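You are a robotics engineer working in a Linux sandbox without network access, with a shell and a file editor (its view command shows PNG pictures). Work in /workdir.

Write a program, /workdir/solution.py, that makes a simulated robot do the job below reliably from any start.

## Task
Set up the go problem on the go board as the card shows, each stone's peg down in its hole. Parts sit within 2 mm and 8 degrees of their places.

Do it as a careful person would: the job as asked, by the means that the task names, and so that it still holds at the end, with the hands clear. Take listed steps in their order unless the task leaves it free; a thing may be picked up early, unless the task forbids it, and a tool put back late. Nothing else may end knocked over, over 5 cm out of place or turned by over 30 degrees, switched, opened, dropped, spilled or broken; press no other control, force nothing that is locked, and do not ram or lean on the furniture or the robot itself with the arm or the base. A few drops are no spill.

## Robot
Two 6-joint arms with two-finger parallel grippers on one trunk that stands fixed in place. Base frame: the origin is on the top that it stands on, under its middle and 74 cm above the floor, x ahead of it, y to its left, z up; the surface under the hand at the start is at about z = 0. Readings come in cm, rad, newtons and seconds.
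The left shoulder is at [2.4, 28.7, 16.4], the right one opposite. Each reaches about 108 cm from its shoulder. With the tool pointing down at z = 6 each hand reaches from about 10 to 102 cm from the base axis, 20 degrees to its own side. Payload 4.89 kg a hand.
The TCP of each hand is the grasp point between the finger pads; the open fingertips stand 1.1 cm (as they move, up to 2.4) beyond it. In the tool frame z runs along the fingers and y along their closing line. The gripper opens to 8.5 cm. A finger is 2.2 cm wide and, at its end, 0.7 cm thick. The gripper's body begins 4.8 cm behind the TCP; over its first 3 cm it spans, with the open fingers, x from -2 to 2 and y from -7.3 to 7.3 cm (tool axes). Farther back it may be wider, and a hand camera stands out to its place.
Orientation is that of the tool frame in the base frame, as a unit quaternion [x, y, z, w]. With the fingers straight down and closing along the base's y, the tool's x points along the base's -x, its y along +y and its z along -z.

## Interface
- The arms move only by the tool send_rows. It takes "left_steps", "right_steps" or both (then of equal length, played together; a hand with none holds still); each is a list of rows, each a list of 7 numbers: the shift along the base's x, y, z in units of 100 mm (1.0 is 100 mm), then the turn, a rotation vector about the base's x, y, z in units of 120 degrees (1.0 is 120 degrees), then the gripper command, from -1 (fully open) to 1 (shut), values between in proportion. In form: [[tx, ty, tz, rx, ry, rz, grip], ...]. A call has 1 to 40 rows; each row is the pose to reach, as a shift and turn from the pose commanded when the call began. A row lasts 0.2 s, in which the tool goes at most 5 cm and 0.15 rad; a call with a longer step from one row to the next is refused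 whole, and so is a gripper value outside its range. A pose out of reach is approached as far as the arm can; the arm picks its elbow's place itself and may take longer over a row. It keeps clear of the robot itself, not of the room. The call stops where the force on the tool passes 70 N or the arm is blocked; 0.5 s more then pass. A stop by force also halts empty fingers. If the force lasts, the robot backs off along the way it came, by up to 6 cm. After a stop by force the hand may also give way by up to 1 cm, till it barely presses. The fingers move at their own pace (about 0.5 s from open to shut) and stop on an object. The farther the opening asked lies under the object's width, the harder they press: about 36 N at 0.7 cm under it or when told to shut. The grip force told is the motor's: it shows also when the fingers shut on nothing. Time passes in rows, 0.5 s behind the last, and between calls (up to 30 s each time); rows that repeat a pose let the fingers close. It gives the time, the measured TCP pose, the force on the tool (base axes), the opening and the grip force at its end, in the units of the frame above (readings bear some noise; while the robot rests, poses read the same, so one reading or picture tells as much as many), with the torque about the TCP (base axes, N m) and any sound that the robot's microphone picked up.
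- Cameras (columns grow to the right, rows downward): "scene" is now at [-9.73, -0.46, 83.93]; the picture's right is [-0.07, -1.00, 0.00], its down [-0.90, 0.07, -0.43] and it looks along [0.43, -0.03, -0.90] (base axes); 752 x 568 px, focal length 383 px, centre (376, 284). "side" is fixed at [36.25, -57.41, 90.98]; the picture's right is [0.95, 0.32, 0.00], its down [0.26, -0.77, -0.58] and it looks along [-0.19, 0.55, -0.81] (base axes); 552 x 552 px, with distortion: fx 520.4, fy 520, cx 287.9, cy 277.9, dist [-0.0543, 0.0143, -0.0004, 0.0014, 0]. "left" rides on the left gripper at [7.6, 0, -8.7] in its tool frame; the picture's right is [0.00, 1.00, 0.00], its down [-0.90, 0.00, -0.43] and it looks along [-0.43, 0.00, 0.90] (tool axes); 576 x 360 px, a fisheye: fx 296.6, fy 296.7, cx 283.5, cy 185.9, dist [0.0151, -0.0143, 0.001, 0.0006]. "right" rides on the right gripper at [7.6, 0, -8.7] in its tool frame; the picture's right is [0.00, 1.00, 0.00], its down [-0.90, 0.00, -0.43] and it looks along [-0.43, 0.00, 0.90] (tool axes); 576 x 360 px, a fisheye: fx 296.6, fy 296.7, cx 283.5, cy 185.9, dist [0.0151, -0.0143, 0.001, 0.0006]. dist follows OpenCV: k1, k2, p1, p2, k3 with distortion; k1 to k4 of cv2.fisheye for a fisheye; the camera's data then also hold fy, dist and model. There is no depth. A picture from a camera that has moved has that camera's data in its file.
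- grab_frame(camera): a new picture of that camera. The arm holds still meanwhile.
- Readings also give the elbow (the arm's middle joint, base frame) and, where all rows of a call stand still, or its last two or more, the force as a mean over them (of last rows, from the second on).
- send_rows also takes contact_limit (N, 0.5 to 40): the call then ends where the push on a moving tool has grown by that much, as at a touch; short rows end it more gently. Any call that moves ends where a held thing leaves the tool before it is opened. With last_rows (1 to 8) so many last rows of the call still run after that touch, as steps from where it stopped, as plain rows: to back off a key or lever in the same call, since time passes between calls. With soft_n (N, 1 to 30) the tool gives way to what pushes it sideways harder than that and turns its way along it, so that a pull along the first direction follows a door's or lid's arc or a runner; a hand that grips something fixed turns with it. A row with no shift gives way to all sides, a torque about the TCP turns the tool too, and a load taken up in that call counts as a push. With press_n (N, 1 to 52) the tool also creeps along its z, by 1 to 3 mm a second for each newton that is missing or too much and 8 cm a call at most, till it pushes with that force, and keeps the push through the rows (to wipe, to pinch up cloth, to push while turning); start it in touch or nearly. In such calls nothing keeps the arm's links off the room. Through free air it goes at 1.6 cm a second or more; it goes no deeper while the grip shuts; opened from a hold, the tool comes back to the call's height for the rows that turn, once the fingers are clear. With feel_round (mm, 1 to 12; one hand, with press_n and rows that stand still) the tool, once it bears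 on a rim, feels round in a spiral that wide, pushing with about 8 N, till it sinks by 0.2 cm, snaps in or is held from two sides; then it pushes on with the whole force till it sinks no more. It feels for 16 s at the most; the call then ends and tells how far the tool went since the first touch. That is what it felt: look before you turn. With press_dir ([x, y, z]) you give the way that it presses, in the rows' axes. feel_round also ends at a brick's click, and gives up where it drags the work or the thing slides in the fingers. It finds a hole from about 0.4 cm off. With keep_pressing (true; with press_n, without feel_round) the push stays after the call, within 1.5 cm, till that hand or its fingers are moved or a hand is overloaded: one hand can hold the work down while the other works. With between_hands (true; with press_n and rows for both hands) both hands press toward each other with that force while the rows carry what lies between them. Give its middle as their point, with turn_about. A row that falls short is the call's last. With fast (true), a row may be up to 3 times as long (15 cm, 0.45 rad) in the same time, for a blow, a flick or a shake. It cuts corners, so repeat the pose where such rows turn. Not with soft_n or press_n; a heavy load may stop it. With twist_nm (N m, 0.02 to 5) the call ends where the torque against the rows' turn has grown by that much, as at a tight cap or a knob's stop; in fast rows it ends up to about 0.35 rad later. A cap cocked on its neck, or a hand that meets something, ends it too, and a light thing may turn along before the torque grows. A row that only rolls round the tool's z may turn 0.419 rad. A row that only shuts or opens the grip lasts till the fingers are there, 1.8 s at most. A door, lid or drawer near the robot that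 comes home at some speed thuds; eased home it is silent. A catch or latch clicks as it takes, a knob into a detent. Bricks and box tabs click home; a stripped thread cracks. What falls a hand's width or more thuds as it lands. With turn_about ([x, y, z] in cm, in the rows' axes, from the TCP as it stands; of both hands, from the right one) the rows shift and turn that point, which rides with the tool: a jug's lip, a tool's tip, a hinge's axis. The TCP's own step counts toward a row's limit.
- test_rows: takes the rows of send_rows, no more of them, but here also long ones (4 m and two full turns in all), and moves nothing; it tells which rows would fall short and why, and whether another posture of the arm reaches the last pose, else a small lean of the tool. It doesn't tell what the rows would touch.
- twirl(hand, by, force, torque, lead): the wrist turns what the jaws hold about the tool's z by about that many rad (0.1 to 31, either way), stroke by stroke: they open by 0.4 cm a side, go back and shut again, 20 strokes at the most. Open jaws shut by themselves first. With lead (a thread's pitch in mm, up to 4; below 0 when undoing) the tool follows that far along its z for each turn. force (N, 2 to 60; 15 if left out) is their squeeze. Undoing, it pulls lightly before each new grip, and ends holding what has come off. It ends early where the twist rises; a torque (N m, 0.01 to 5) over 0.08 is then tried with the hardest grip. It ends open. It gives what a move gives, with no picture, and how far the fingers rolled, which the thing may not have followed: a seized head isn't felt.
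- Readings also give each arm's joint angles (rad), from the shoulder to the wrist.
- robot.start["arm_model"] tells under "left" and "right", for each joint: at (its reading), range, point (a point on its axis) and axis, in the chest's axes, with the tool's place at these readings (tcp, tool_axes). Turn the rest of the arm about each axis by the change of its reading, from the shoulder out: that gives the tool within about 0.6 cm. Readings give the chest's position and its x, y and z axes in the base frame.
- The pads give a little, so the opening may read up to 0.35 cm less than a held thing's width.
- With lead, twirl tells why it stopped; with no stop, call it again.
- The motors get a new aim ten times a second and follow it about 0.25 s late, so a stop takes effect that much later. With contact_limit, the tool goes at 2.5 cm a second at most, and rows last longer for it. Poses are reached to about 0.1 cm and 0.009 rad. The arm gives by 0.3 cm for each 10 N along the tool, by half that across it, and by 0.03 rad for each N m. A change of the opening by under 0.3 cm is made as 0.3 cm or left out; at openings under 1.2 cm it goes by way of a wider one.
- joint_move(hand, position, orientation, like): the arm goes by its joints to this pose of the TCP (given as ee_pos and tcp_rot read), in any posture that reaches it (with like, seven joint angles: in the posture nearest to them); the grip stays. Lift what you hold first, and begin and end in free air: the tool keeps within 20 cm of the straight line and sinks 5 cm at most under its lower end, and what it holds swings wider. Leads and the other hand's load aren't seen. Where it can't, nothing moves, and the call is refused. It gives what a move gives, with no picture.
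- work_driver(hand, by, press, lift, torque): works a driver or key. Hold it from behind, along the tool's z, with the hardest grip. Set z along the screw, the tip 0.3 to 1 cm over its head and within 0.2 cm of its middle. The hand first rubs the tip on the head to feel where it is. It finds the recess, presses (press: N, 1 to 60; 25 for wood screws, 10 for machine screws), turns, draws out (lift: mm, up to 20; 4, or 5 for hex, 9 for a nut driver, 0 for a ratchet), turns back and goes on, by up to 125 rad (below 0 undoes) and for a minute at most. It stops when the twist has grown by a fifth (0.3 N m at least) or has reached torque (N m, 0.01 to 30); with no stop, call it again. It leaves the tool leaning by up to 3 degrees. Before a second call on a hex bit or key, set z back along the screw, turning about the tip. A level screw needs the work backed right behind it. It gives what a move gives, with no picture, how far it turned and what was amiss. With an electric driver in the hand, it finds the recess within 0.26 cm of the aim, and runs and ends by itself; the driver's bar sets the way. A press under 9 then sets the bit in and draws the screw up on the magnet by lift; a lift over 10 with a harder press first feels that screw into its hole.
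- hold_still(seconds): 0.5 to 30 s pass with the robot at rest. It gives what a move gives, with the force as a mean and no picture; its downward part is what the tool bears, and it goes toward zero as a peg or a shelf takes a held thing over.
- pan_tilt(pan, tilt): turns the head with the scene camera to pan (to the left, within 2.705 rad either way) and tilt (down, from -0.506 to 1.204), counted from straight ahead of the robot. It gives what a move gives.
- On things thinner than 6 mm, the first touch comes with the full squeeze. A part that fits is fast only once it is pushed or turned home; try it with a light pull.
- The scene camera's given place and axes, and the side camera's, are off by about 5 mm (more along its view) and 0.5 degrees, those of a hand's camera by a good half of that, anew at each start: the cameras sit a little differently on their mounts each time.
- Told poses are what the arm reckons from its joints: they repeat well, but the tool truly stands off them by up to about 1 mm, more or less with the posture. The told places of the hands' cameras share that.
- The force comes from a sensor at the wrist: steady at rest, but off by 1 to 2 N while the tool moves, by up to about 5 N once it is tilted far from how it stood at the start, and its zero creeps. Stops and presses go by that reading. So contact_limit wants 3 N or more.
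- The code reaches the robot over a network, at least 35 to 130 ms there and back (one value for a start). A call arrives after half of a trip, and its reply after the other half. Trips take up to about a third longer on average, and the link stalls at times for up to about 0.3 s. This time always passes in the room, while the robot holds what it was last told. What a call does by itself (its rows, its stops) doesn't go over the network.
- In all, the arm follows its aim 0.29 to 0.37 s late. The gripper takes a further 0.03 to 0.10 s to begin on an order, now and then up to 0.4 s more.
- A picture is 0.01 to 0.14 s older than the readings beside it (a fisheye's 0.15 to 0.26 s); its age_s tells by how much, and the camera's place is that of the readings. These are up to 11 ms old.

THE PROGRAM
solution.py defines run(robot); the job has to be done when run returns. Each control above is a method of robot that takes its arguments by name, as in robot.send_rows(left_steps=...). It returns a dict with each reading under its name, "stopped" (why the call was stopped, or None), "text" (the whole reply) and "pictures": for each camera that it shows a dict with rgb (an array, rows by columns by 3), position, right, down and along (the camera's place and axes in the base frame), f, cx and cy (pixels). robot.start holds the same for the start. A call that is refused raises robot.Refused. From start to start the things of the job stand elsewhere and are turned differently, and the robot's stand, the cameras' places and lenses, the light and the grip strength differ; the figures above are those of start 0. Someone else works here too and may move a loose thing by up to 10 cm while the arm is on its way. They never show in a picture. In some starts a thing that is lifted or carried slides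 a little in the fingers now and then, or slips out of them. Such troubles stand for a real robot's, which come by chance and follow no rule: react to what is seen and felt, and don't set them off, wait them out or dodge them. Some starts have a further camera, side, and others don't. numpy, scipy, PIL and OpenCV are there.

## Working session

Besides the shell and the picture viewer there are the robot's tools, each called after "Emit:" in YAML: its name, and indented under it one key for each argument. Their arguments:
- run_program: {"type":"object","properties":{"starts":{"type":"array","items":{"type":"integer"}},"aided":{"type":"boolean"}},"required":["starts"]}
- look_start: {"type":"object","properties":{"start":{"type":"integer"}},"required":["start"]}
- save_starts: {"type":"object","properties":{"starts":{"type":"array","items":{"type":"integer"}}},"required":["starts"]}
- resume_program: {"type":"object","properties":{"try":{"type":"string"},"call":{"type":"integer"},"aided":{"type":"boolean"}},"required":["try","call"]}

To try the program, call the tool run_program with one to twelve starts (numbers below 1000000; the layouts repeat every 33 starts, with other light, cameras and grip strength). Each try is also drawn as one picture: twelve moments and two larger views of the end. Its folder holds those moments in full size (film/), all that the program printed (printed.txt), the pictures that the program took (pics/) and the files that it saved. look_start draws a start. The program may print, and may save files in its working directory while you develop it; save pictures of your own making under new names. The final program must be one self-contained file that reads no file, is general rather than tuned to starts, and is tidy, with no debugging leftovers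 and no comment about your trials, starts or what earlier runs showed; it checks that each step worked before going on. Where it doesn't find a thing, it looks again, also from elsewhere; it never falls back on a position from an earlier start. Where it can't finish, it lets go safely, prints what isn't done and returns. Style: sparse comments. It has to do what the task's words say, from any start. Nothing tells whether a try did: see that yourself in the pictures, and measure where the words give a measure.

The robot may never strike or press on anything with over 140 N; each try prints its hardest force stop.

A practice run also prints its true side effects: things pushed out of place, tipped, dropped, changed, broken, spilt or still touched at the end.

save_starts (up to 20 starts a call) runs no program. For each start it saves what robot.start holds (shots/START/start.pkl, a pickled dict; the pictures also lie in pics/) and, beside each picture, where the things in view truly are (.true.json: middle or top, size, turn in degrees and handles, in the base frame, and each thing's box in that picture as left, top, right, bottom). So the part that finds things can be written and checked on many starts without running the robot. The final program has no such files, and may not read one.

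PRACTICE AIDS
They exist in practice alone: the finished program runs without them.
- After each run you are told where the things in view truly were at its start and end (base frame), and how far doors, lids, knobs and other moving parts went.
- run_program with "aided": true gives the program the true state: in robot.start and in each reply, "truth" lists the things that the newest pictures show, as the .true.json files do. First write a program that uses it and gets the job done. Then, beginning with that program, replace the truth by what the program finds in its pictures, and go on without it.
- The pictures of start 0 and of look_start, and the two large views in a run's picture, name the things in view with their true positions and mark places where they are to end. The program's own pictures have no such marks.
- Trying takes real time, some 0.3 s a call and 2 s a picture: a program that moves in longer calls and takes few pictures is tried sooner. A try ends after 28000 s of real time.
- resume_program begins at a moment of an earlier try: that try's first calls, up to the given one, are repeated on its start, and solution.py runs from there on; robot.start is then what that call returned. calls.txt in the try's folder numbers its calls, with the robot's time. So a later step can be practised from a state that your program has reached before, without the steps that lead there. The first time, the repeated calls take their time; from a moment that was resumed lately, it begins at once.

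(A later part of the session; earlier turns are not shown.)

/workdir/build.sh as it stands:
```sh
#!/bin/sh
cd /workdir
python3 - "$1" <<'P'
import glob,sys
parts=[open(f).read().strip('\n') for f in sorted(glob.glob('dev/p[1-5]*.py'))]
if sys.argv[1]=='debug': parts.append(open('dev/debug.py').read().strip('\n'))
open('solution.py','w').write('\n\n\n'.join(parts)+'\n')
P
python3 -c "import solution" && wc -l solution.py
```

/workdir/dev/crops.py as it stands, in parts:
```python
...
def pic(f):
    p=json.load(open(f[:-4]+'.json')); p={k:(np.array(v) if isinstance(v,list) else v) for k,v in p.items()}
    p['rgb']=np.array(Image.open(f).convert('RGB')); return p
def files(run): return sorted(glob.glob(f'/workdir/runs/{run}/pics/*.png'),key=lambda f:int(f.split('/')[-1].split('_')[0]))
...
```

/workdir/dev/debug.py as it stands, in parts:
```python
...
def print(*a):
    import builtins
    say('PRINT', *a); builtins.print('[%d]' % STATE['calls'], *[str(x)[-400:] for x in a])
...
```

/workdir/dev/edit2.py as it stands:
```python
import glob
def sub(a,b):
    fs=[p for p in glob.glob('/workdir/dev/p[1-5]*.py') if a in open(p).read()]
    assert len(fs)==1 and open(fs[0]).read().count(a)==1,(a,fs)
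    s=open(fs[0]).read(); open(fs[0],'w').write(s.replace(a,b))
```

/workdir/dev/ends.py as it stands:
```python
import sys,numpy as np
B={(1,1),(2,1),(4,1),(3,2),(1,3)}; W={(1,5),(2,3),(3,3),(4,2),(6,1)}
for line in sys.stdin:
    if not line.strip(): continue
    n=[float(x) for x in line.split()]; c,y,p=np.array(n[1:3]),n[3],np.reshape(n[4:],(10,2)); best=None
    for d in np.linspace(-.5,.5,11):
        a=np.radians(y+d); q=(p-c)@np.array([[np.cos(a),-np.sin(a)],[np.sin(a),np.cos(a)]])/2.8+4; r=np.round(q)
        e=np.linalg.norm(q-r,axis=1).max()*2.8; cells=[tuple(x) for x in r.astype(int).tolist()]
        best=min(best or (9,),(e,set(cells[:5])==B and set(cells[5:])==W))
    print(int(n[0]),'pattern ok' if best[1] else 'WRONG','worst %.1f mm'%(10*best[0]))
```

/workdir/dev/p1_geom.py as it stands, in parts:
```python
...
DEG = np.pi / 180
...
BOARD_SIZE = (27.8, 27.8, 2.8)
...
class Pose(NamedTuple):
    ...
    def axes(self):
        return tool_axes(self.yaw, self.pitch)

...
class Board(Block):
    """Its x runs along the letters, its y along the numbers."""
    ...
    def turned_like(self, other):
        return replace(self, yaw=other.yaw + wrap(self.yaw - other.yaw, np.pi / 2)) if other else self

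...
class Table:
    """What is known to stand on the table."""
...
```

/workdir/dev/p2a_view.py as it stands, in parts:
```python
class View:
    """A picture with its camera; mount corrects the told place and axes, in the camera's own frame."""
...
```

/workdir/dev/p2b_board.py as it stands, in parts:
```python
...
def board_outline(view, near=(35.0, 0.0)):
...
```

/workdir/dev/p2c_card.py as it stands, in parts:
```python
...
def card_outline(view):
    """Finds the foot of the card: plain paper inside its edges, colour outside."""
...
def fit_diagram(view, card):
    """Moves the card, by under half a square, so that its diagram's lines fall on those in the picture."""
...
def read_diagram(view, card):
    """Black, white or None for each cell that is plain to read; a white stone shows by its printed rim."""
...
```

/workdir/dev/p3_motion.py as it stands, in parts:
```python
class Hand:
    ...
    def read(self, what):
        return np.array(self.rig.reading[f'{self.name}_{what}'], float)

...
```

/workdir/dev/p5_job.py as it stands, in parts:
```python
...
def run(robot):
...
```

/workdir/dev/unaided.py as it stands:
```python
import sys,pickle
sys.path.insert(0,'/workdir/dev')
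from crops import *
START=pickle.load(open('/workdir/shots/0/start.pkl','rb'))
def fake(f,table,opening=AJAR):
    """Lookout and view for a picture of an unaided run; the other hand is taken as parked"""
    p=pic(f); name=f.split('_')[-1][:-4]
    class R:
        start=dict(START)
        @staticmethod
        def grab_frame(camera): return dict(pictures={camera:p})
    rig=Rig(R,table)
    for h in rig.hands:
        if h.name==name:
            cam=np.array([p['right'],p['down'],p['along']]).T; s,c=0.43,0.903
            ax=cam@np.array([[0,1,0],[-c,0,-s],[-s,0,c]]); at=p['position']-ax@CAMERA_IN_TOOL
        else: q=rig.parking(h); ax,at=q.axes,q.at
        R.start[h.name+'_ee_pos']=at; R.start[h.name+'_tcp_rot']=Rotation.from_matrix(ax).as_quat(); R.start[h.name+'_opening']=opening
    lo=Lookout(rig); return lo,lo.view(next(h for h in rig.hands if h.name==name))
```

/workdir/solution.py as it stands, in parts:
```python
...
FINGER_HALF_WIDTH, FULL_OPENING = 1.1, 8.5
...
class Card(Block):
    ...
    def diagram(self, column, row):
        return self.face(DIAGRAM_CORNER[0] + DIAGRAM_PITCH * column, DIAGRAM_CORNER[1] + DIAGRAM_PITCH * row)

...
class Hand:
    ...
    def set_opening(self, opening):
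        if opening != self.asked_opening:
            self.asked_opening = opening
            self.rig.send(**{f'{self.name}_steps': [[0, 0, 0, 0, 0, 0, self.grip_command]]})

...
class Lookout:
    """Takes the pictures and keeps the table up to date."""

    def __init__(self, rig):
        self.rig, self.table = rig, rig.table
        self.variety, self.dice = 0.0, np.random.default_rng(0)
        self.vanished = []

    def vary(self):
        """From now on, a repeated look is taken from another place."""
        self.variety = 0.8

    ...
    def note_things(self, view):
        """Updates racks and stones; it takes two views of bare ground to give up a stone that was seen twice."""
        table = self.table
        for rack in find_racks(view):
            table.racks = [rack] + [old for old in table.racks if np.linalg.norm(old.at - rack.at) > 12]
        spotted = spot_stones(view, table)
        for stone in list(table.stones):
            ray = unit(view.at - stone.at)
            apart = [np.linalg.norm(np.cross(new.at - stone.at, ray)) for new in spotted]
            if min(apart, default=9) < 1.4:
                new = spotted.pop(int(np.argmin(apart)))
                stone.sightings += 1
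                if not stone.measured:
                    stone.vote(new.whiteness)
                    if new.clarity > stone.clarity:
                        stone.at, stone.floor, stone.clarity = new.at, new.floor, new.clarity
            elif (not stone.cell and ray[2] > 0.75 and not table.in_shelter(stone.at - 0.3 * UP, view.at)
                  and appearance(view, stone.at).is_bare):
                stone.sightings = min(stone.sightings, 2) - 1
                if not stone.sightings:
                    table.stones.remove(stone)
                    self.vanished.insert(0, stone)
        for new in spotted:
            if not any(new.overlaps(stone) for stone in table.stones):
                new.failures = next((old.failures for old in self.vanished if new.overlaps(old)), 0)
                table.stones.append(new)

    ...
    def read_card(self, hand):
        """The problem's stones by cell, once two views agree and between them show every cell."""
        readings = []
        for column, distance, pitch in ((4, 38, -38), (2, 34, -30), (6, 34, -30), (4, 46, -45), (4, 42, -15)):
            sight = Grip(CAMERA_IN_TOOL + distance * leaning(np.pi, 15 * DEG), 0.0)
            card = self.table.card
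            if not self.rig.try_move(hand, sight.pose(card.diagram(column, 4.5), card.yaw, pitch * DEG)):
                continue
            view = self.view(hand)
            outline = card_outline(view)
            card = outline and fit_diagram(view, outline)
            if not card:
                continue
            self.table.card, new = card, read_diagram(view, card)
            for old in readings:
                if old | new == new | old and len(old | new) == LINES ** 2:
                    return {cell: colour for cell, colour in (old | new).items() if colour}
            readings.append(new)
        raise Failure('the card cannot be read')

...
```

View /tmp/c.png

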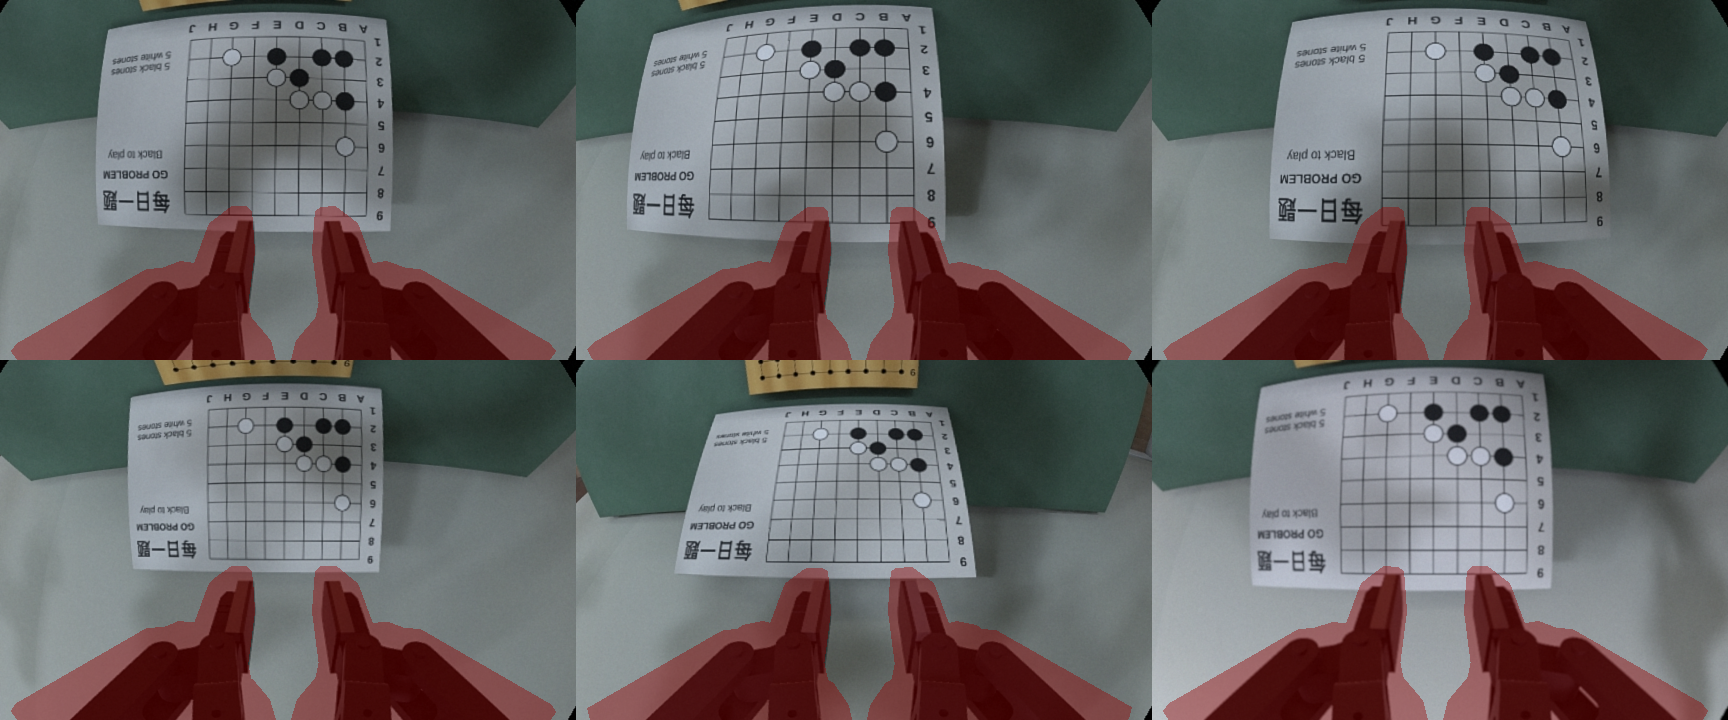

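```bash
cd /workdir && cat > dev/tcardall.py <<'E'
exec(open('/workdir/dev/unaided.py').read())
import os
from multiprocessing import Pool
B={(1,1),(2,1),(4,1),(3,2),(1,3)}; W={(1,5),(2,3),(3,3),(4,2),(6,1)}
def one(run):
    cv2.setNumThreads(1)
    out=[]
    fs=[f for f in files(run) if '/000_' not in f and 'scene' not in f][:5]
    for f in fs:
        p=pic(f)
        if p['along'][0]<0.05 and False: break
        T=Table(); lo,v=fake(f,T,8.5)
        if v.axes[0,2]<0.2: break
        o=card_outline(v); c=o and fit_diagram(v,o)
        r=read_diagram(v,c) if c else None
        if r is None: out.append('none'); continue
        wrong=[k for k,x in r.items() if x!=('black' if k in B else 'white' if k in W else None)]
        out.append('m%d/w%d'%(81-len(r),len(wrong)))
    return run[4:]+' '+' '.join(out)
if __name__=='__main__':
    runs=[r for r in sorted(os.listdir('/workdir/runs')) if r[:3] in ('018','020','023','024')]
    with Pool(4) as p: print(' | '.join(p.map(one,runs)))
E
python3 dev/tcardall.py
```

```text
start1001 m1/w0 m2/w0 | start1035 m1/w0 m3/w0 | start1069 m2/w0 m2/w0 | start1103 m1/w0 m2/w0 | start1138 m1/w0 m2/w0 | start1173 m1/w0 m2/w0 | start1207 m1/w0 m2/w0 | start1241 m1/w0 m2/w0 | start1278 m2/w0 m2/w0 | start1312 m1/w0 m2/w0 | start1347 m1/w0 m2/w0 | start1386 m1/w0 m2/w0 | start2014 m1/w0 m2/w0 | start2048 m1/w0 m3/w0 | start2082 m2/w0 m2/w0 | start2116 m1/w0 m3/w0 | start2150 m1/w0 m2/w0 | start2184 m1/w0 m2/w0 | start2218 m1/w0 m2/w0 | start2252 m1/w0 m2/w0 | start2286 m1/w0 m2/w0 | start2320 m1/w0 m2/w0 | start2358 m1/w0 m2/w0 | start2393 m1/w0 m2/w0 | start3321 m2/w0 m2/w0 | start3355 m1/w0 m2/w0 | start3389 m1/w0 m2/w0 | start3425 m1/w0 m2/w0 | start3460 m2/w0 m2/w0 | start3494 m1/w0 m2/w0 | start3528 m1/w0 m2/w0 | start3562 m2/w0 m2/w0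 | start3596 m2/w0 m2/w0 | start3599 m1/w0 m2/w0 | start3637 m1/w0 m2/w0 | start3690 m1/w0 m2/w0 | start4950 m1/w0 m2/w0 | start4984 m1/w0 m2/w0 | start5019 m1/w0 m2/w0 | start5053 m1/w0 m2/w0 | start5087 m2/w0 m3/w0 | start5121 m1/w0 m2/w0 | start5156 m1/w0 m2/w0 | start5190 m1/w0 m2/w0 | start5224 m1/w0 m2/w0 | start5258 m1/w0 m2/w0 | start5292 m1/w0 m2/w0 | start5326 m2/w0 m3/w0
```

```bash
cd /workdir && python3 - <<'E'
exec(open('dev/edit2.py').read())
sub("""        readings = []
        for column, distance, pitch in ((4, 38, -38), (2, 34, -30), (6, 34, -30), (4, 46, -45), (4, 42, -15)):
""","""        readings = []
        hand.set_opening(FULL_OPENING)
        for cell, distance, pitch in self.CARD_VIEWS:
""")
sub("card.diagram(column, 4.5), card.yaw","card.diagram(*cell), card.yaw")
sub("""    \"\"\"Takes the pictures and keeps the table up to date.\"\"\"
""","""    \"\"\"Takes the pictures and keeps the table up to date.\"\"\"
    CARD_VIEWS = [((4, 4.5), 38, -38), ((2, 4.5), 34, -30), ((6, 6), 34, -30), ((4, 6), 46, -45), ((4, 6), 42, -15)]
""")
E
./build.sh; awk 'length>120' solution.py; cp solution.py dev/solution_027.py; sed -i 's/min(stone.sightings, 2) - 1/min(stone.sightings, 1) - 1/' solution.py; diff solution.py dev/solution_027.py
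```

```text
1789 solution.py
1341c1341
<                 stone.sightings = min(stone.sightings, 1) - 1
---
>                 stone.sightings = min(stone.sightings, 2) - 1
```

Emit:
resume_program:
  try: "024_start5019"
  call: 520

```text
start 5019: the program ran to its end; ended at 988 s after 211 calls; force stops 0; side effects: none; picture: runs/027_start5019/film.png
truly, at the start (base frame, cm): go board middle [33.4, -5.0, 1.4], turned -90.0 degrees; black go stone middle [33.4, 33.1, 1.1], turned 121.0 degrees; black go stone middle [15.0, 31.7, 1.1], turned 10.0 degrees; black go stone middle [23.4, 33.0, 1.1], turned 149.0 degrees; black go stone middle [13.5, 6.6, 1.1], turned -167.0 degrees; black go stone middle [16.7, 2.2, 1.1], turned 109.0 degrees; white go stone middle [15.3, -21.9, 1.1], turned 28.0 degrees; white go stone middle [17.0, -26.7, 1.1], turned 153.0 degrees; white go stone middle [32.3, -32.2, 1.1], turned 124.0 degrees; white go stone middle [23.0, -21.9, 1.1], turned -169.0 degrees; white go stone middle [25.9, -40.2, 1.1], turned -116.0 degrees; go problem card middle [60.3, -6.2, 13.3], turned -91.0 degrees; stone rack middle [25.5, -31.0, 1.2], turned -90.0 degrees
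truly, at the end (base frame, cm): go board middle [33.4, -5.0, 1.4], turned -90.0 degrees; black go stone middle [25.0, 3.4, 3.0], turned 137.0 degrees; black go stone middle [25.0, -5.0, 3.0], turned 109.0 degrees; black go stone middle [27.8, -2.2, 3.0], turned -56.0 degrees; black go stone middle [25.0, 0.6, 3.0], turned -160.0 degrees; black go stone middle [30.6, 3.4, 3.0], turned 72.0 degrees; white go stone middle [25.0, -10.6, 3.0], turned 34.0 degrees; white go stone middle [27.8, -5.0, 3.0], turned -168.0 degrees; white go stone middle [36.2, 3.4, 3.0], turned 40.0 degrees; white go stone middle [30.6, -2.2, 3.0], turned -71.0 degrees; white go stone middle [30.6, 0.6, 3.0], turned -129.0 degrees
Trying again: the stone is no longer there.
Trying again: the stone is no longer there.
All 10 stones are in their holes.
```

```bash
cd /workdir && ./build.sh && cmp solution.py dev/solution_027.py && md5sum solution.py
```

```text
1789 solution.py
0b5e627362a5e7fad2790e52495d07a8  solution.py
```

Emit:
run_program:
  starts: [6603,6614,6648,6682,6716,6750,6784,6818,6855,6889,6903,6962]

```text
start 6603: the program ran to its end; ended at 467 s after 351 calls; force stops 0; side effects: none; picture: runs/028_start6603/film.png
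truly, at the start (base frame, cm): go board middle [33.4, -5.0, 1.4], turned -90.0 degrees; black go stone middle [33.4, 33.1, 1.1], turned 121.0 degrees; black go stone middle [15.0, 31.7, 1.1], turned 10.0 degrees; black go stone middle [23.4, 33.0, 1.1], turned 149.0 degrees; black go stone middle [13.5, 6.6, 1.1], turned -167.0 degrees; black go stone middle [16.7, 2.2, 1.1], turned 109.0 degrees; white go stone middle [15.3, -21.9, 1.1], turned 28.0 degrees; white go stone middle [17.0, -26.7, 1.1], turned 153.0 degrees; white go stone middle [32.3, -32.2, 1.1], turned 124.0 degrees; white go stone middle [23.0, -21.9, 1.1], turned -169.0 degrees; white go stone middle [25.9, -40.2, 1.1], turned -116.0 degrees; go problem card middle [60.3, -6.2, 13.3], turned -91.0 degrees; stone rack middle [25.5, 21.0, 1.2], turned -90.0 degrees
truly, at the end (base frame, cm): go board middle [33.4, -5.0, 1.4], turned -90.0 degrees; black go stone middle [25.0, 3.4, 3.0], turned 69.0 degrees; black go stone middle [25.0, -5.0, 3.0], turned 104.0 degrees; black go stone middle [27.8, -2.2, 3.0], turned 172.0 degrees; black go stone middle [30.6, 3.4, 3.0], turned -93.0 degrees; black go stone middle [25.0, 0.6, 3.0], turned 28.0 degrees; white go stone middle [30.6, -2.2, 3.0], turned 34.0 degrees; white go stone middle [27.8, -5.0, 3.0], turned -171.0 degrees; white go stone middle [30.6, 0.6, 3.0], turned -79.0 degrees; white go stone middle [25.0, -10.6, 3.0], turned -146.0 degrees; white go stone middle [36.2, 3.4, 3.0], turned 34.0 degrees
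All 10 stones are in their holes.

start 6614: the program ran to its end; ended at 557 s after 418 calls; force stops 0; side effects: none; picture: runs/028_start6614/film.png
truly, at the start (base frame, cm): go board middle [33.4, 5.0, 1.4], turned -90.0 degrees; black go stone middle [14.4, 12.4, 1.1], turned -44.0 degrees; black go stone middle [15.8, 2.3, 1.1], turned -50.0 degrees; black go stone middle [13.3, 25.8, 1.1], turned 60.0 degrees; black go stone middle [24.2, 42.0, 1.1], turned -147.0 degrees; black go stone middle [33.1, 23.7, 1.1], turned 104.0 degrees; white go stone middle [38.3, -12.8, 1.1], turned 42.0 degrees; white go stone middle [22.6, -31.9, 1.1], turned -109.0 degrees; white go stone middle [37.4, -33.4, 1.0], turned 84.0 degrees; white go stone middle [26.8, -16.2, 1.0], turned 66.0 degrees; white go stone middle [13.2, -3.5, 1.1], turned -44.0 degrees; go problem card middle [59.4, 6.2, 13.3], turned -89.0 degrees; stone rack middle [31.9, -25.3, 1.2], turned -99.0 degrees
truly, at the end (base frame, cm): go board middle [33.4, 5.0, 1.4], turned -90.0 degrees; black go stone middle [25.0, 5.0, 3.0], turned -138.0 degrees; black go stone middle [30.6, 13.4, 3.0], turned 47.0 degrees; black go stone middle [27.8, 7.8, 3.0], turned 128.0 degrees; black go stone middle [25.0, 13.4, 3.0], turned -162.0 degrees; black go stone middle [25.0, 10.6, 3.0], turned 21.0 degrees; white go stone middle [36.2, 13.4, 3.0], turned 66.0 degrees; white go stone middle [27.8, 5.0, 3.0], turned -56.0 degrees; white go stone middle [25.0, -0.6, 3.0], turned 176.0 degrees; white go stone middle [30.6, 7.8, 3.0], turned -34.0 degrees; white go stone middle [30.6, 10.6, 3.0], turned -50.0 degrees
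Trying again: the stone slipped out.
All 10 stones are in their holes.

start 6648: the program ran to its end; ended at 462 s after 373 calls; force stops 0; side effects: none; picture: runs/028_start6648/film.png
truly, at the start (base frame, cm): go board middle [33.4, 4.5, 1.4], turned -89.0 degrees; black go stone middle [37.6, 22.7, 1.1], turned -123.0 degrees; black go stone middle [33.8, 29.1, 1.1], turned 71.0 degrees; black go stone middle [36.8, 33.0, 1.1], turned 14.0 degrees; black go stone middle [25.7, 21.2, 1.0], turned 10.0 degrees; black go stone middle [13.0, 20.0, 1.1], turned -121.0 degrees; white go stone middle [30.3, -10.4, 0.8], turned 6.0 degrees; white go stone middle [18.2, -14.0, 1.1], turned 45.0 degrees; white go stone middle [14.4, -25.4, 1.1], turned -143.0 degrees; white go stone middle [15.1, -5.8, 1.1], turned 114.0 degrees; white go stone middle [36.2, -14.9, 1.1], turned -173.0 degrees; go problem card middle [59.3, 2.5, 13.3], turned -90.0 degrees; stone rack middle [24.1, 34.9, 1.2], turned -77.0 degrees
truly, at the end (base frame, cm): go board middle [33.4, 4.5, 1.4], turned -89.0 degrees; black go stone middle [24.9, 10.0, 3.0], turned -153.0 degrees; black go stone middle [27.8, 7.2, 3.0], turned 56.0 degrees; black go stone middle [24.9, 12.8, 3.0], turned -31.0 degrees; black go stone middle [30.4, 12.9, 3.0], turned -123.0 degrees; black go stone middle [25.0, 4.4, 3.0], turned -161.0 degrees; white go stone middle [25.0, -1.3, 3.0], turned 162.0 degrees; white go stone middle [30.6, 7.2, 3.0], turned 77.0 degrees; white go stone middle [27.8, 4.4, 3.0], turned -165.0 degrees; white go stone middle [36.1, 12.9, 3.0], turned 102.0 degrees; white go stone middle [30.5, 10.1, 3.0], turned -143.0 degrees
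All 10 stones are in their holes.

start 6682: the program ran to its end; ended at 563 s after 405 calls; force stops 0; side effects: none; picture: runs/028_start6682/film.png
truly, at the start (base frame, cm): go board middle [32.9, 5.9, 1.4], turned -94.0 degrees; black go stone middle [21.1, 42.9, 1.1], turned 21.0 degrees; black go stone middle [32.1, 28.7, 1.0], turned 92.0 degrees; black go stone middle [32.5, 34.5, 1.1], turned -76.0 degrees; black go stone middle [16.8, 29.9, 1.1], turned -140.0 degrees; black go stone middle [18.4, 37.2, 1.1], turned 41.0 degrees; white go stone middle [21.4, -33.2, 1.1], turned -63.0 degrees; white go stone middle [18.6, -27.2, 1.1], turned 49.0 degrees; white go stone middle [35.9, -15.9, 1.1], turned -29.0 degrees; white go stone middle [14.0, -7.2, 1.1], turned 96.0 degrees; white go stone middle [19.8, -12.7, 1.1], turned -43.0 degrees; go problem card middle [59.5, 0.8, 13.3], turned -90.0 degrees; stone rack middle [25.5, -21.0, 1.2], turned -90.0 degrees
truly, at the end (base frame, cm): go board middle [32.9, 5.9, 1.4], turned -94.0 degrees; black go stone middle [27.5, 9.1, 3.0], turned -176.0 degrees; black go stone middle [30.6, 14.5, 3.0], turned -90.0 degrees; black go stone middle [24.9, 12.1, 3.0], turned -97.0 degrees; black go stone middle [25.1, 14.9, 3.0], turned -163.0 degrees; black go stone middle [24.5, 6.5, 3.0], turned 62.0 degrees; white go stone middle [24.1, 0.9, 3.0], turned 51.0 degrees; white go stone middle [30.5, 11.7, 3.0], turned -61.0 degrees; white go stone middle [36.3, 14.1, 3.0], turned 10.0 degrees; white go stone middle [30.3, 8.9, 3.0], turned 95.0 degrees; white go stone middle [27.3, 6.3, 3.0], turned -82.0 degrees
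Trying again: the stone is no longer there.
Trying again: the stone is no longer there.
Trying again: the stone is no longer there.
All 10 stones are in their holes.

start 6716: the program ran to its end; ended at 412 s after 382 calls; force stops 0; side effects: none; picture: runs/028_start6716/film.png
truly, at the start (base frame, cm): go board middle [34.0, -3.8, 1.4], turned -88.0 degrees; black go stone middle [22.3, 33.5, 1.1], turned -149.0 degrees; black go stone middle [33.6, 13.8, 1.1], turned 78.0 degrees; black go stone middle [13.1, 16.9, 1.1], turned 13.0 degrees; black go stone middle [30.0, 34.4, 1.1], turned -120.0 degrees; black go stone middle [14.8, 4.4, 1.1], turned -165.0 degrees; white go stone middle [31.5, -38.9, 1.1], turned -118.0 degrees; white go stone middle [14.4, -5.9, 1.1], turned 115.0 degrees; white go stone middle [18.2, -34.7, 1.1], turned 149.0 degrees; white go stone middle [36.4, -34.5, 1.1], turned -122.0 degrees; white go stone middle [38.1, -27.7, 1.1], turned 154.0 degrees; go problem card middle [60.0, -8.7, 13.3], turned -89.0 degrees; stone rack middle [25.5, 21.0, 1.2], turned -90.0 degrees
truly, at the end (base frame, cm): go board middle [34.0, -3.8, 1.4], turned -88.0 degrees; black go stone middle [25.6, -4.1, 3.0], turned 90.0 degrees; black go stone middle [30.9, 4.5, 3.0], turned 20.0 degrees; black go stone middle [28.3, -1.2, 3.0], turned 29.0 degrees; black go stone middle [25.4, 4.3, 3.0], turned -150.0 degrees; black go stone middle [25.5, 1.5, 3.0], turned -150.0 degrees; white go stone middle [31.1, -1.1, 3.0], turned -64.0 degrees; white go stone middle [36.5, 4.6, 3.0], turned 100.0 degrees; white go stone middle [28.4, -4.0, 3.0], turned -157.0 degrees; white go stone middle [31.1, 1.6, 3.0], turned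 -122.0 degrees; white go stone middle [25.7, -9.7, 3.0], turned -170.0 degrees
Trying again: the stone is no longer there.
Trying again: the stone is no longer there.
Trying again: the stone is no longer there.
All 10 stones are in their holes.

start 6750: the program ran to its end; ended at 473 s after 367 calls; force stops 0; side effects: none; picture: runs/028_start6750/film.png
truly, at the start (base frame, cm): go board middle [29.2, -3.8, 1.4], turned -89.0 degrees; black go stone middle [39.9, 13.5, 1.1], turned -173.0 degrees; black go stone middle [18.7, 30.7, 1.1], turned -115.0 degrees; black go stone middle [37.9, 23.6, 1.1], turned -32.0 degrees; black go stone middle [17.9, 19.6, 1.1], turned -99.0 degrees; black go stone middle [32.5, 32.1, 1.1], turned -128.0 degrees; white go stone middle [38.3, -25.8, 1.1], turned -119.0 degrees; white go stone middle [18.2, -23.3, 1.1], turned 163.0 degrees; white go stone middle [15.5, -32.2, 1.1], turned 176.0 degrees; white go stone middle [37.5, -43.6, 1.1], turned -19.0 degrees; white go stone middle [28.1, -36.9, 1.1], turned -8.0 degrees; go problem card middle [56.5, -8.7, 13.3], turned -89.0 degrees; stone rack middle [34.1, -35.1, 1.2], turned -88.0 degrees
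truly, at the end (base frame, cm): go board middle [29.2, -3.8, 1.4], turned -89.0 degrees; black go stone middle [20.7, 1.7, 3.0], turned 170.0 degrees; black go stone middle [23.5, -1.0, 3.0], turned 111.0 degrees; black go stone middle [26.3, 4.5, 3.0], turned 35.0 degrees; black go stone middle [20.8, -3.9, 3.0], turned -92.0 degrees; black go stone middle [20.7, 4.5, 3.0], turned -165.0 degrees; white go stone middle [26.3, 1.8, 3.0], turned -64.0 degrees; white go stone middle [23.6, -3.9, 3.0], turned 164.0 degrees; white go stone middle [26.3, -1.0, 3.0], turned 12.0 degrees; white go stone middle [31.8, 4.7, 3.0], turned 87.0 degrees; white go stone middle [20.8, -9.5, 3.0], turned -39.0 degrees; stone rack middle [34.1, -35.1, 1.2], turned -88.0 degrees
Trying again: the stone is no longer there.
Trying again: the stone is no longer there.
All 10 stones are in their holes.

start 6784: the program ran to its end; ended at 523 s after 362 calls; force stops 0; side effects: none; picture: runs/028_start6784/film.png
truly, at the start (base frame, cm): go board middle [26.2, 3.5, 1.4], turned -89.0 degrees; black go stone middle [38.0, 23.5, 1.1], turned 164.0 degrees; black go stone middle [18.5, 39.2, 1.1], turned -83.0 degrees; black go stone middle [14.9, 31.7, 1.1], turned -97.0 degrees; black go stone middle [37.0, 32.4, 1.1], turned 143.0 degrees; black go stone middle [32.6, 22.5, 1.1], turned -149.0 degrees; white go stone middle [33.8, -27.8, 1.1], turned 23.0 degrees; white go stone middle [18.7, -14.7, 1.1], turned 85.0 degrees; white go stone middle [23.9, -29.4, 0.8], turned 56.0 degrees; white go stone middle [32.5, -20.3, 1.1], turned 6.0 degrees; white go stone middle [17.1, -24.6, 1.1], turned 93.0 degrees; go problem card middle [55.7, -1.0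, 13.3], turned -100.0 degrees; stone rack middle [25.5, -21.0, 1.2], turned -90.0 degrees; stone rack middle [25.5, 31.0, 1.2], turned -90.0 degrees
truly, at the end (base frame, cm): go board middle [26.2, 3.5, 1.4], turned -89.0 degrees; black go stone middle [17.7, 8.9, 3.0], turned 122.0 degrees; black go stone middle [17.6, 11.7, 3.0], turned 1.0 degrees; black go stone middle [17.8, 3.3, 3.0], turned -14.0 degrees; black go stone middle [20.5, 6.1, 3.0], turned 9.0 degrees; black go stone middle [23.2, 11.8, 3.0], turned 145.0 degrees; white go stone middle [28.8, 11.9, 3.0], turned 76.0 degrees; white go stone middle [17.9, -2.3, 3.0], turned 53.0 degrees; white go stone middle [23.3, 6.2, 3.0], turned -145.0 degrees; white go stone middle [23.2, 9.0, 3.0], turned 150.0 degrees; white go stone middle [20.6, 3.4, 3.0], turned 131.0 degrees
All 10 stones are in their holes.

start 6818: the program ran to its end; ended at 409 s after 333 calls; force stops 0; side effects: none; picture: runs/028_start6818/film.png
truly, at the start (base frame, cm): go board middle [34.9, -6.8, 1.4], turned -90.0 degrees; black go stone middle [15.8, 27.8, 1.1], turned -152.0 degrees; black go stone middle [32.9, 27.8, 1.1], turned 9.0 degrees; black go stone middle [39.7, 15.4, 1.1], turned 53.0 degrees; black go stone middle [27.4, 11.6, 1.1], turned 131.0 degrees; black go stone middle [18.6, 21.4, 1.1], turned -28.0 degrees; white go stone middle [36.8, -23.9, 1.1], turned -84.0 degrees; white go stone middle [17.6, -32.8, 1.1], turned 29.0 degrees; white go stone middle [14.7, -10.5, 1.1], turned 78.0 degrees; white go stone middle [34.4, -36.0, 1.1], turned -34.0 degrees; white go stone middle [19.0, -43.2, 1.1], turned -91.0 degrees; go problem card middle [60.4, -5.0,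 13.3], turned -90.0 degrees
truly, at the end (base frame, cm): go board middle [35.0, -6.8, 1.4], turned -90.0 degrees; black go stone middle [26.5, -6.8, 3.0], turned 134.0 degrees; black go stone middle [26.5, 1.6, 3.0], turned -13.0 degrees; black go stone middle [32.1, 1.6, 3.0], turned 29.0 degrees; black go stone middle [29.4, -4.0, 3.0], turned 41.0 degrees; black go stone middle [26.5, -1.2, 3.0], turned 59.0 degrees; white go stone middle [37.7, 1.6, 3.0], turned -69.0 degrees; white go stone middle [32.1, -1.2, 3.0], turned -91.0 degrees; white go stone middle [26.6, -12.4, 3.0], turned 63.0 degrees; white go stone middle [32.1, -4.0, 3.0], turned 18.0 degrees; white go stone middle [29.4, -6.9, 3.0], turned -9.0 degrees
All 10 stones are in their holes.

start 6855: the program ran to its end; ended at 477 s after 364 calls; force stops 0; side effects: none; picture: runs/028_start6855/film.png
truly, at the start (base frame, cm): go board middle [33.1, -1.4, 1.4], turned -92.0 degrees; black go stone middle [14.6, 3.6, 1.1], turned -151.0 degrees; black go stone middle [15.6, -2.0, 1.1], turned -90.0 degrees; black go stone middle [28.5, 35.5, 1.1], turned 69.0 degrees; black go stone middle [14.3, 10.7, 1.1], turned 154.0 degrees; black go stone middle [35.9, 33.5, 1.1], turned 21.0 degrees; white go stone middle [13.1, -8.6, 1.1], turned 45.0 degrees; white go stone middle [24.3, -35.3, 1.1], turned 101.0 degrees; white go stone middle [17.9, -22.6, 1.1], turned -163.0 degrees; white go stone middle [20.0, -36.4, 1.1], turned 92.0 degrees; white go stone middle [31.6, -32.6, 1.1], turned 0.0 degrees; go problem card middle [60.0, -0.5, 13.3], turned -90.0 degrees; stone rack middle [25.5, -26.0, 1.2], turned -90.0 degrees
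truly, at the end (base frame, cm): go board middle [34.4, 2.2, 1.4], turned -90.0 degrees; black go stone middle [28.8, 5.1, 3.0], turned -135.0 degrees; black go stone middle [26.0, 10.7, 3.0], turned -88.0 degrees; black go stone middle [26.0, 2.4, 3.0], turned -12.0 degrees; black go stone middle [26.1, 7.9, 3.0], turned 169.0 degrees; black go stone middle [31.6, 10.7, 3.0], turned -16.0 degrees; white go stone middle [37.3, 10.6, 3.0], turned 49.0 degrees; white go stone middle [31.6, 7.9, 3.0], turned -79.0 degrees; white go stone middle [31.6, 5.1, 3.0], turned -170.0 degrees; white go stone middle [28.8, 2.3, 3.0], turned 123.0 degrees; white go stone middle [25.9, -3.3, 3.0], turned 127.0 degrees
Trying again: the stone is no longer there.
All 10 stones are in their holes.

start 6889: the program ran to its end; ended at 569 s after 422 calls; force stops 0; side effects: none; picture: runs/028_start6889/film.png
truly, at the start (base frame, cm): go board middle [28.4, 0.0, 1.4], turned -90.0 degrees; black go stone middle [29.5, 17.5, 1.1], turned 127.0 degrees; black go stone middle [27.9, 24.8, 1.1], turned 140.0 degrees; black go stone middle [9.2, 28.8, 1.1], turned -176.0 degrees; black go stone middle [28.6, 34.1, 1.1], turned 111.0 degrees; black go stone middle [23.8, 40.2, 1.1], turned -153.0 degrees; white go stone middle [9.0, 10.3, 1.1], turned -96.0 degrees; white go stone middle [12.0, -17.2, 1.1], turned -150.0 degrees; white go stone middle [27.8, -30.0, 1.1], turned 32.0 degrees; white go stone middle [22.6, -36.5, 1.1], turned 136.0 degrees; white go stone middle [8.6, -0.1, 1.1], turned 40.0 degrees; go problem card middle [54.6, -3.6, 13.3], turned -89.0 degrees
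truly, at the end (base frame, cm): go board middle [28.4, 0.0, 1.4], turned -90.0 degrees; black go stone middle [20.0, 8.4, 3.0], turned 83.0 degrees; black go stone middle [22.8, 2.8, 3.0], turned 179.0 degrees; black go stone middle [20.0, 0.0, 3.0], turned -65.0 degrees; black go stone middle [20.0, 5.6, 3.0], turned 153.0 degrees; black go stone middle [25.6, 8.4, 3.0], turned 140.0 degrees; white go stone middle [25.6, 2.8, 3.0], turned -101.0 degrees; white go stone middle [20.0, -5.6, 3.0], turned -144.0 degrees; white go stone middle [22.8, 0.0, 3.0], turned -58.0 degrees; white go stone middle [31.2, 8.4, 3.0], turned -50.0 degrees; white go stone middle [25.6, 5.6, 3.0], turned -51.0 degrees
Trying again: the stone has moved.
Trying again: the fingers did not get the stone by its rim.
Trying again: the stone is no longer there.
All 10 stones are in their holes.

start 6903: the program ran to its end; ended at 455 s after 360 calls; force stops 0; side effects: none; picture: runs/028_start6903/film.png
truly, at the start (base frame, cm): go board middle [32.4, 5.7, 1.4], turned 83.0 degrees; black go stone middle [22.7, 45.1, 1.1], turned -58.0 degrees; black go stone middle [32.2, 33.6, 1.1], turned 9.0 degrees; black go stone middle [36.3, 36.9, 1.1], turned -164.0 degrees; black go stone middle [39.3, 25.7, 1.1], turned -43.0 degrees; black go stone middle [14.9, 32.6, 1.1], turned -59.0 degrees; white go stone middle [27.3, -33.4, 1.1], turned -88.0 degrees; white go stone middle [20.5, -34.1, 1.1], turned 58.0 degrees; white go stone middle [31.4, -14.5, 0.8], turned -172.0 degrees; white go stone middle [17.5, -14.8, 1.1], turned 97.0 degrees; white go stone middle [32.4, -21.7, 1.1], turned -172.0 degrees; go problem card middle [60.3, 6.1, 13.3], turned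 -89.0 degrees
truly, at the end (base frame, cm): go board middle [32.4, 5.7, 1.4], turned 83.0 degrees; black go stone middle [39.7, -3.8, 3.0], turned -139.0 degrees; black go stone middle [40.1, -0.9, 3.0], turned -88.0 degrees; black go stone middle [37.6, 2.2, 3.0], turned 143.0 degrees; black go stone middle [34.1, -3.0, 3.0], turned -81.0 degrees; black go stone middle [40.7, 4.6, 3.0], turned 171.0 degrees; white go stone middle [28.5, -2.3, 3.0], turned -152.0 degrees; white go stone middle [37.9, 5.0, 3.0], turned 90.0 degrees; white go stone middle [34.8, 2.6, 3.0], turned -174.0 degrees; white go stone middle [41.4, 10.2, 3.0], turned 90.0 degrees; white go stone middle [34.4, -0.2, 3.0], turned -89.0 degrees
Trying again: the stone is no longer there.
All 10 stones are in their holes.

start 6962: the program ran to its end; ended at 527 s after 385 calls; force stops 0; side effects: none; picture: runs/028_start6962/film.png
truly, at the start (base frame, cm): go board middle [23.4, 4.1, 1.4], turned 174.0 degrees; black go stone middle [37.1, 35.6, 1.1], turned 75.0 degrees; black go stone middle [15.7, 33.1, 1.1], turned 145.0 degrees; black go stone middle [33.2, 31.0, 1.1], turned -175.0 degrees; black go stone middle [32.2, 37.6, 1.1], turned 85.0 degrees; black go stone middle [38.2, 25.3, 1.1], turned 14.0 degrees; white go stone middle [17.6, -27.7, 1.1], turned 134.0 degrees; white go stone middle [37.8, -23.2, 1.1], turned -33.0 degrees; white go stone middle [13.7, -16.2, 1.1], turned 5.0 degrees; white go stone middle [33.6, -19.5, 1.1], turned -67.0 degrees; white go stone middle [18.2, -32.2, 1.1], turned 52.0 degrees; go problem card middle [56.8, 11.3, 13.3], turned -90.0 degrees; stone rack middle [24.6, 31.2, 1.2], turned -94.0 degrees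; stone rack middle [25.5, -21.0, 1.2], turned -90.0 degrees
truly, at the end (base frame, cm): go board middle [23.4, 4.1, 1.4], turned 174.0 degrees; black go stone middle [32.1, 6.0, 3.0], turned 83.0 degrees; black go stone middle [24.4, 12.4, 3.0], turned 102.0 degrees; black go stone middle [26.9, 9.4, 3.0], turned -72.0 degrees; black go stone middle [32.7, 11.5, 3.0], turned -5.0 degrees; black go stone middle [29.9, 11.8, 3.0], turned -65.0 degrees; white go stone middle [24.0, 9.7, 3.0], turned -90.0 degrees; white go stone middle [29.3, 6.3, 3.0], turned 5.0 degrees; white go stone middle [26.5, 6.5, 3.0], turned 27.0 degrees; white go stone middle [31.5, 0.4, 3.0], turned -61.0 degrees; white go stone middle [18.8, 13.0, 3.0], turned -158.0 degrees
Trying again: the stone is no longer there.
All 10 stones are in their holes.
```

```bash
cd /workdir && python3 dev/ends.py <<'E'
6603 33.4 -5.0 -90 25.0 3.4 25.0 -5.0 27.8 -2.2 30.6 3.4 25.0 0.6 30.6 -2.2 27.8 -5.0 30.6 0.6 25.0 -10.6 36.2 3.4
6614 33.4 5.0 -90 25.0 5.0 30.6 13.4 27.8 7.8 25.0 13.4 25.0 10.6 36.2 13.4 27.8 5.0 25.0 -0.6 30.6 7.8 30.6 10.6
6648 33.4 4.5 -89 24.9 10.0 27.8 7.2 24.9 12.8 30.4 12.9 25.0 4.4 25.0 -1.3 30.6 7.2 27.8 4.4 36.1 12.9 30.5 10.1
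6682 32.9 5.9 -94 27.5 9.1 30.6 14.5 24.9 12.1 25.1 14.9 24.5 6.5 24.1 0.9 30.5 11.7 36.3 14.1 30.3 8.9 27.3 6.3
6716 34.0 -3.8 -88 25.6 -4.1 30.9 4.5 28.3 -1.2 25.4 4.3 25.5 1.5 31.1 -1.1 36.5 4.6 28.4 -4.0 31.1 1.6 25.7 -9.7
6750 29.2 -3.8 -89 20.7 1.7 23.5 -1.0 26.3 4.5 20.8 -3.9 20.7 4.5 26.3 1.8 23.6 -3.9 26.3 -1.0 31.8 4.7 20.8 -9.5
6784 26.2 3.5 -89 17.7 8.9 17.6 11.7 17.8 3.3 20.5 6.1 23.2 11.8 28.8 11.9 17.9 -2.3 23.3 6.2 23.2 9.0 20.6 3.4
6818 35.0 -6.8 -90 26.5 -6.8 26.5 1.6 32.1 1.6 29.4 -4.0 26.5 -1.2 37.7 1.6 32.1 -1.2 26.6 -12.4 32.1 -4.0 29.4 -6.9
6855 34.4 2.2 -90 28.8 5.1 26.0 10.7 26.0 2.4 26.1 7.9 31.6 10.7 37.3 10.6 31.6 7.9 31.6 5.1 28.8 2.3 25.9 -3.3
6889 28.4 0.0 -90 20.0 8.4 22.8 2.8 20.0 0.0 20.0 5.6 25.6 8.4 25.6 2.8 20.0 -5.6 22.8 0.0 31.2 8.4 25.6 5.6
6903 32.4 5.7 83 39.7 -3.8 40.1 -0.9 37.6 2.2 34.1 -3.0 40.7 4.6 28.5 -2.3 37.9 5.0 34.8 2.6 41.4 10.2 34.4 -0.2
6962 23.4 4.1 174 32.1 6.0 24.4 12.4 26.9 9.4 32.7 11.5 29.9 11.8 24.0 9.7 29.3 6.3 26.5 6.5 31.5 0.4 18.8 13.0
E
cat > dev/track.py <<'E'
"""board place in every hand picture of an unaided run"""
exec(open('/workdir/dev/unaided.py').read())
run=sys.argv[1]; B=Board(np.array([float(sys.argv[2]),float(sys.argv[3]),0.]),float(sys.argv[4])*DEG,BOARD_SIZE)
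for f in files(run)[:int(sys.argv[5])]:
    if 'side' in f: continue
    v=View(pic(f)); o=board_outline(v)
    print(f.split('/')[-1],'cam',v.at,o and (o.at[:2],round(o.turned_like(B).yaw/DEG)))
E
python3 dev/track.py 028_start6855 33.1 -1.4 -92 40
```

```text
6603 pattern ok worst 0.0 mm
6614 pattern ok worst 0.0 mm
6648 pattern ok worst 1.1 mm
6682 pattern ok worst 0.7 mm
6716 pattern ok worst 1.3 mm
6750 pattern ok worst 1.0 mm
6784 pattern ok worst 0.7 mm
6818 pattern ok worst 1.0 mm
6855 pattern ok worst 1.3 mm
6889 pattern ok worst 0.0 mm
6903 pattern ok worst 1.0 mm
6962 pattern ok worst 1.0 mm
000_scene.png cam [-9.47  1.05 84.23] (array([33.68, -1.47]), -92)
000_left.png cam [48.44  0.71 40.19] None
000_right.png cam [ 44.14 -39.96  38.58] None
008_scene.png cam [-9.47  1.05 84.23] (array([33.6 , -1.42]), -92)
012_left.png cam [29.72  4.91 38.15] None
016_left.png cam [35.65 10.97 39.46] None
019_left.png cam [35.38 -1.98 37.86] (array([33.32, -1.57]), -92)
023_left.png cam [34.55  6.01 18.96] (array([32.97, -2.45]), -92)
026_left.png cam [29.86 -1.48 21.35] None
030_left.png cam [31.69 -9.13 18.89] (array([33.17, -1.4 ]), -92)
033_left.png cam [13.49 13.74 32.95] None
037_left.png cam [26.97 29.48 32.21] None
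040_left.png cam [23.82 52.28 32.91] None
044_left.png cam [40.21 29.1  32.87] None
050_right.png cam [34.31  0.01 37.9 ] (array([33.53, -1.24]), -92)
054_right.png cam [34.65 -8.9  19.09] (array([33.37, -1.13]), -92)
057_right.png cam [30.13 -1.27 21.49] None
061_right.png cam [31.91  6.15 19.  ] (array([32.78, -1.66]), -92)
064_right.png cam [ 13.97 -13.61  32.87] None
068_right.png cam [ 22.17 -34.07  32.89] None
071_right.png cam [ 24.91 -52.74  32.92] None
075_right.png cam [ 40.56 -28.29  32.92] None
079_right.png cam [10.65 -6.97 17.03] None
083_right.png cam [22.63 -3.46 17.02] None
089_right.png cam [13.62  4.93 17.03] None
093_right.png cam [13.63  5.5  17.46] None
102_right.png cam [30.55 15.46 18.27] None
105_right.png cam [33.84 -2.44 37.85] (array([34.22,  1.92]), -91)
109_right.png cam [21.55 21.47 28.2 ] (array([34.05,  2.12]), -91)
114_right.png cam [24.09 18.29 18.28] None
120_right.png cam [24.14 18.18 19.45] None
124_right.png cam [11.12 -1.61 17.05] None
127_right.png cam [  7.86 -13.81  17.  ] None
132_right.png cam [  7.56 -13.8   17.48] None
140_right.png cam [31.16  5.93 18.24] None
148_right.png cam [31.08  6.23 19.57] None
155_left.png cam [29.   31.68 17.02] None
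158_left.png cam [37.91 40.48 17.  ] None
163_left.png cam [41.03 28.43 17.08] None
```

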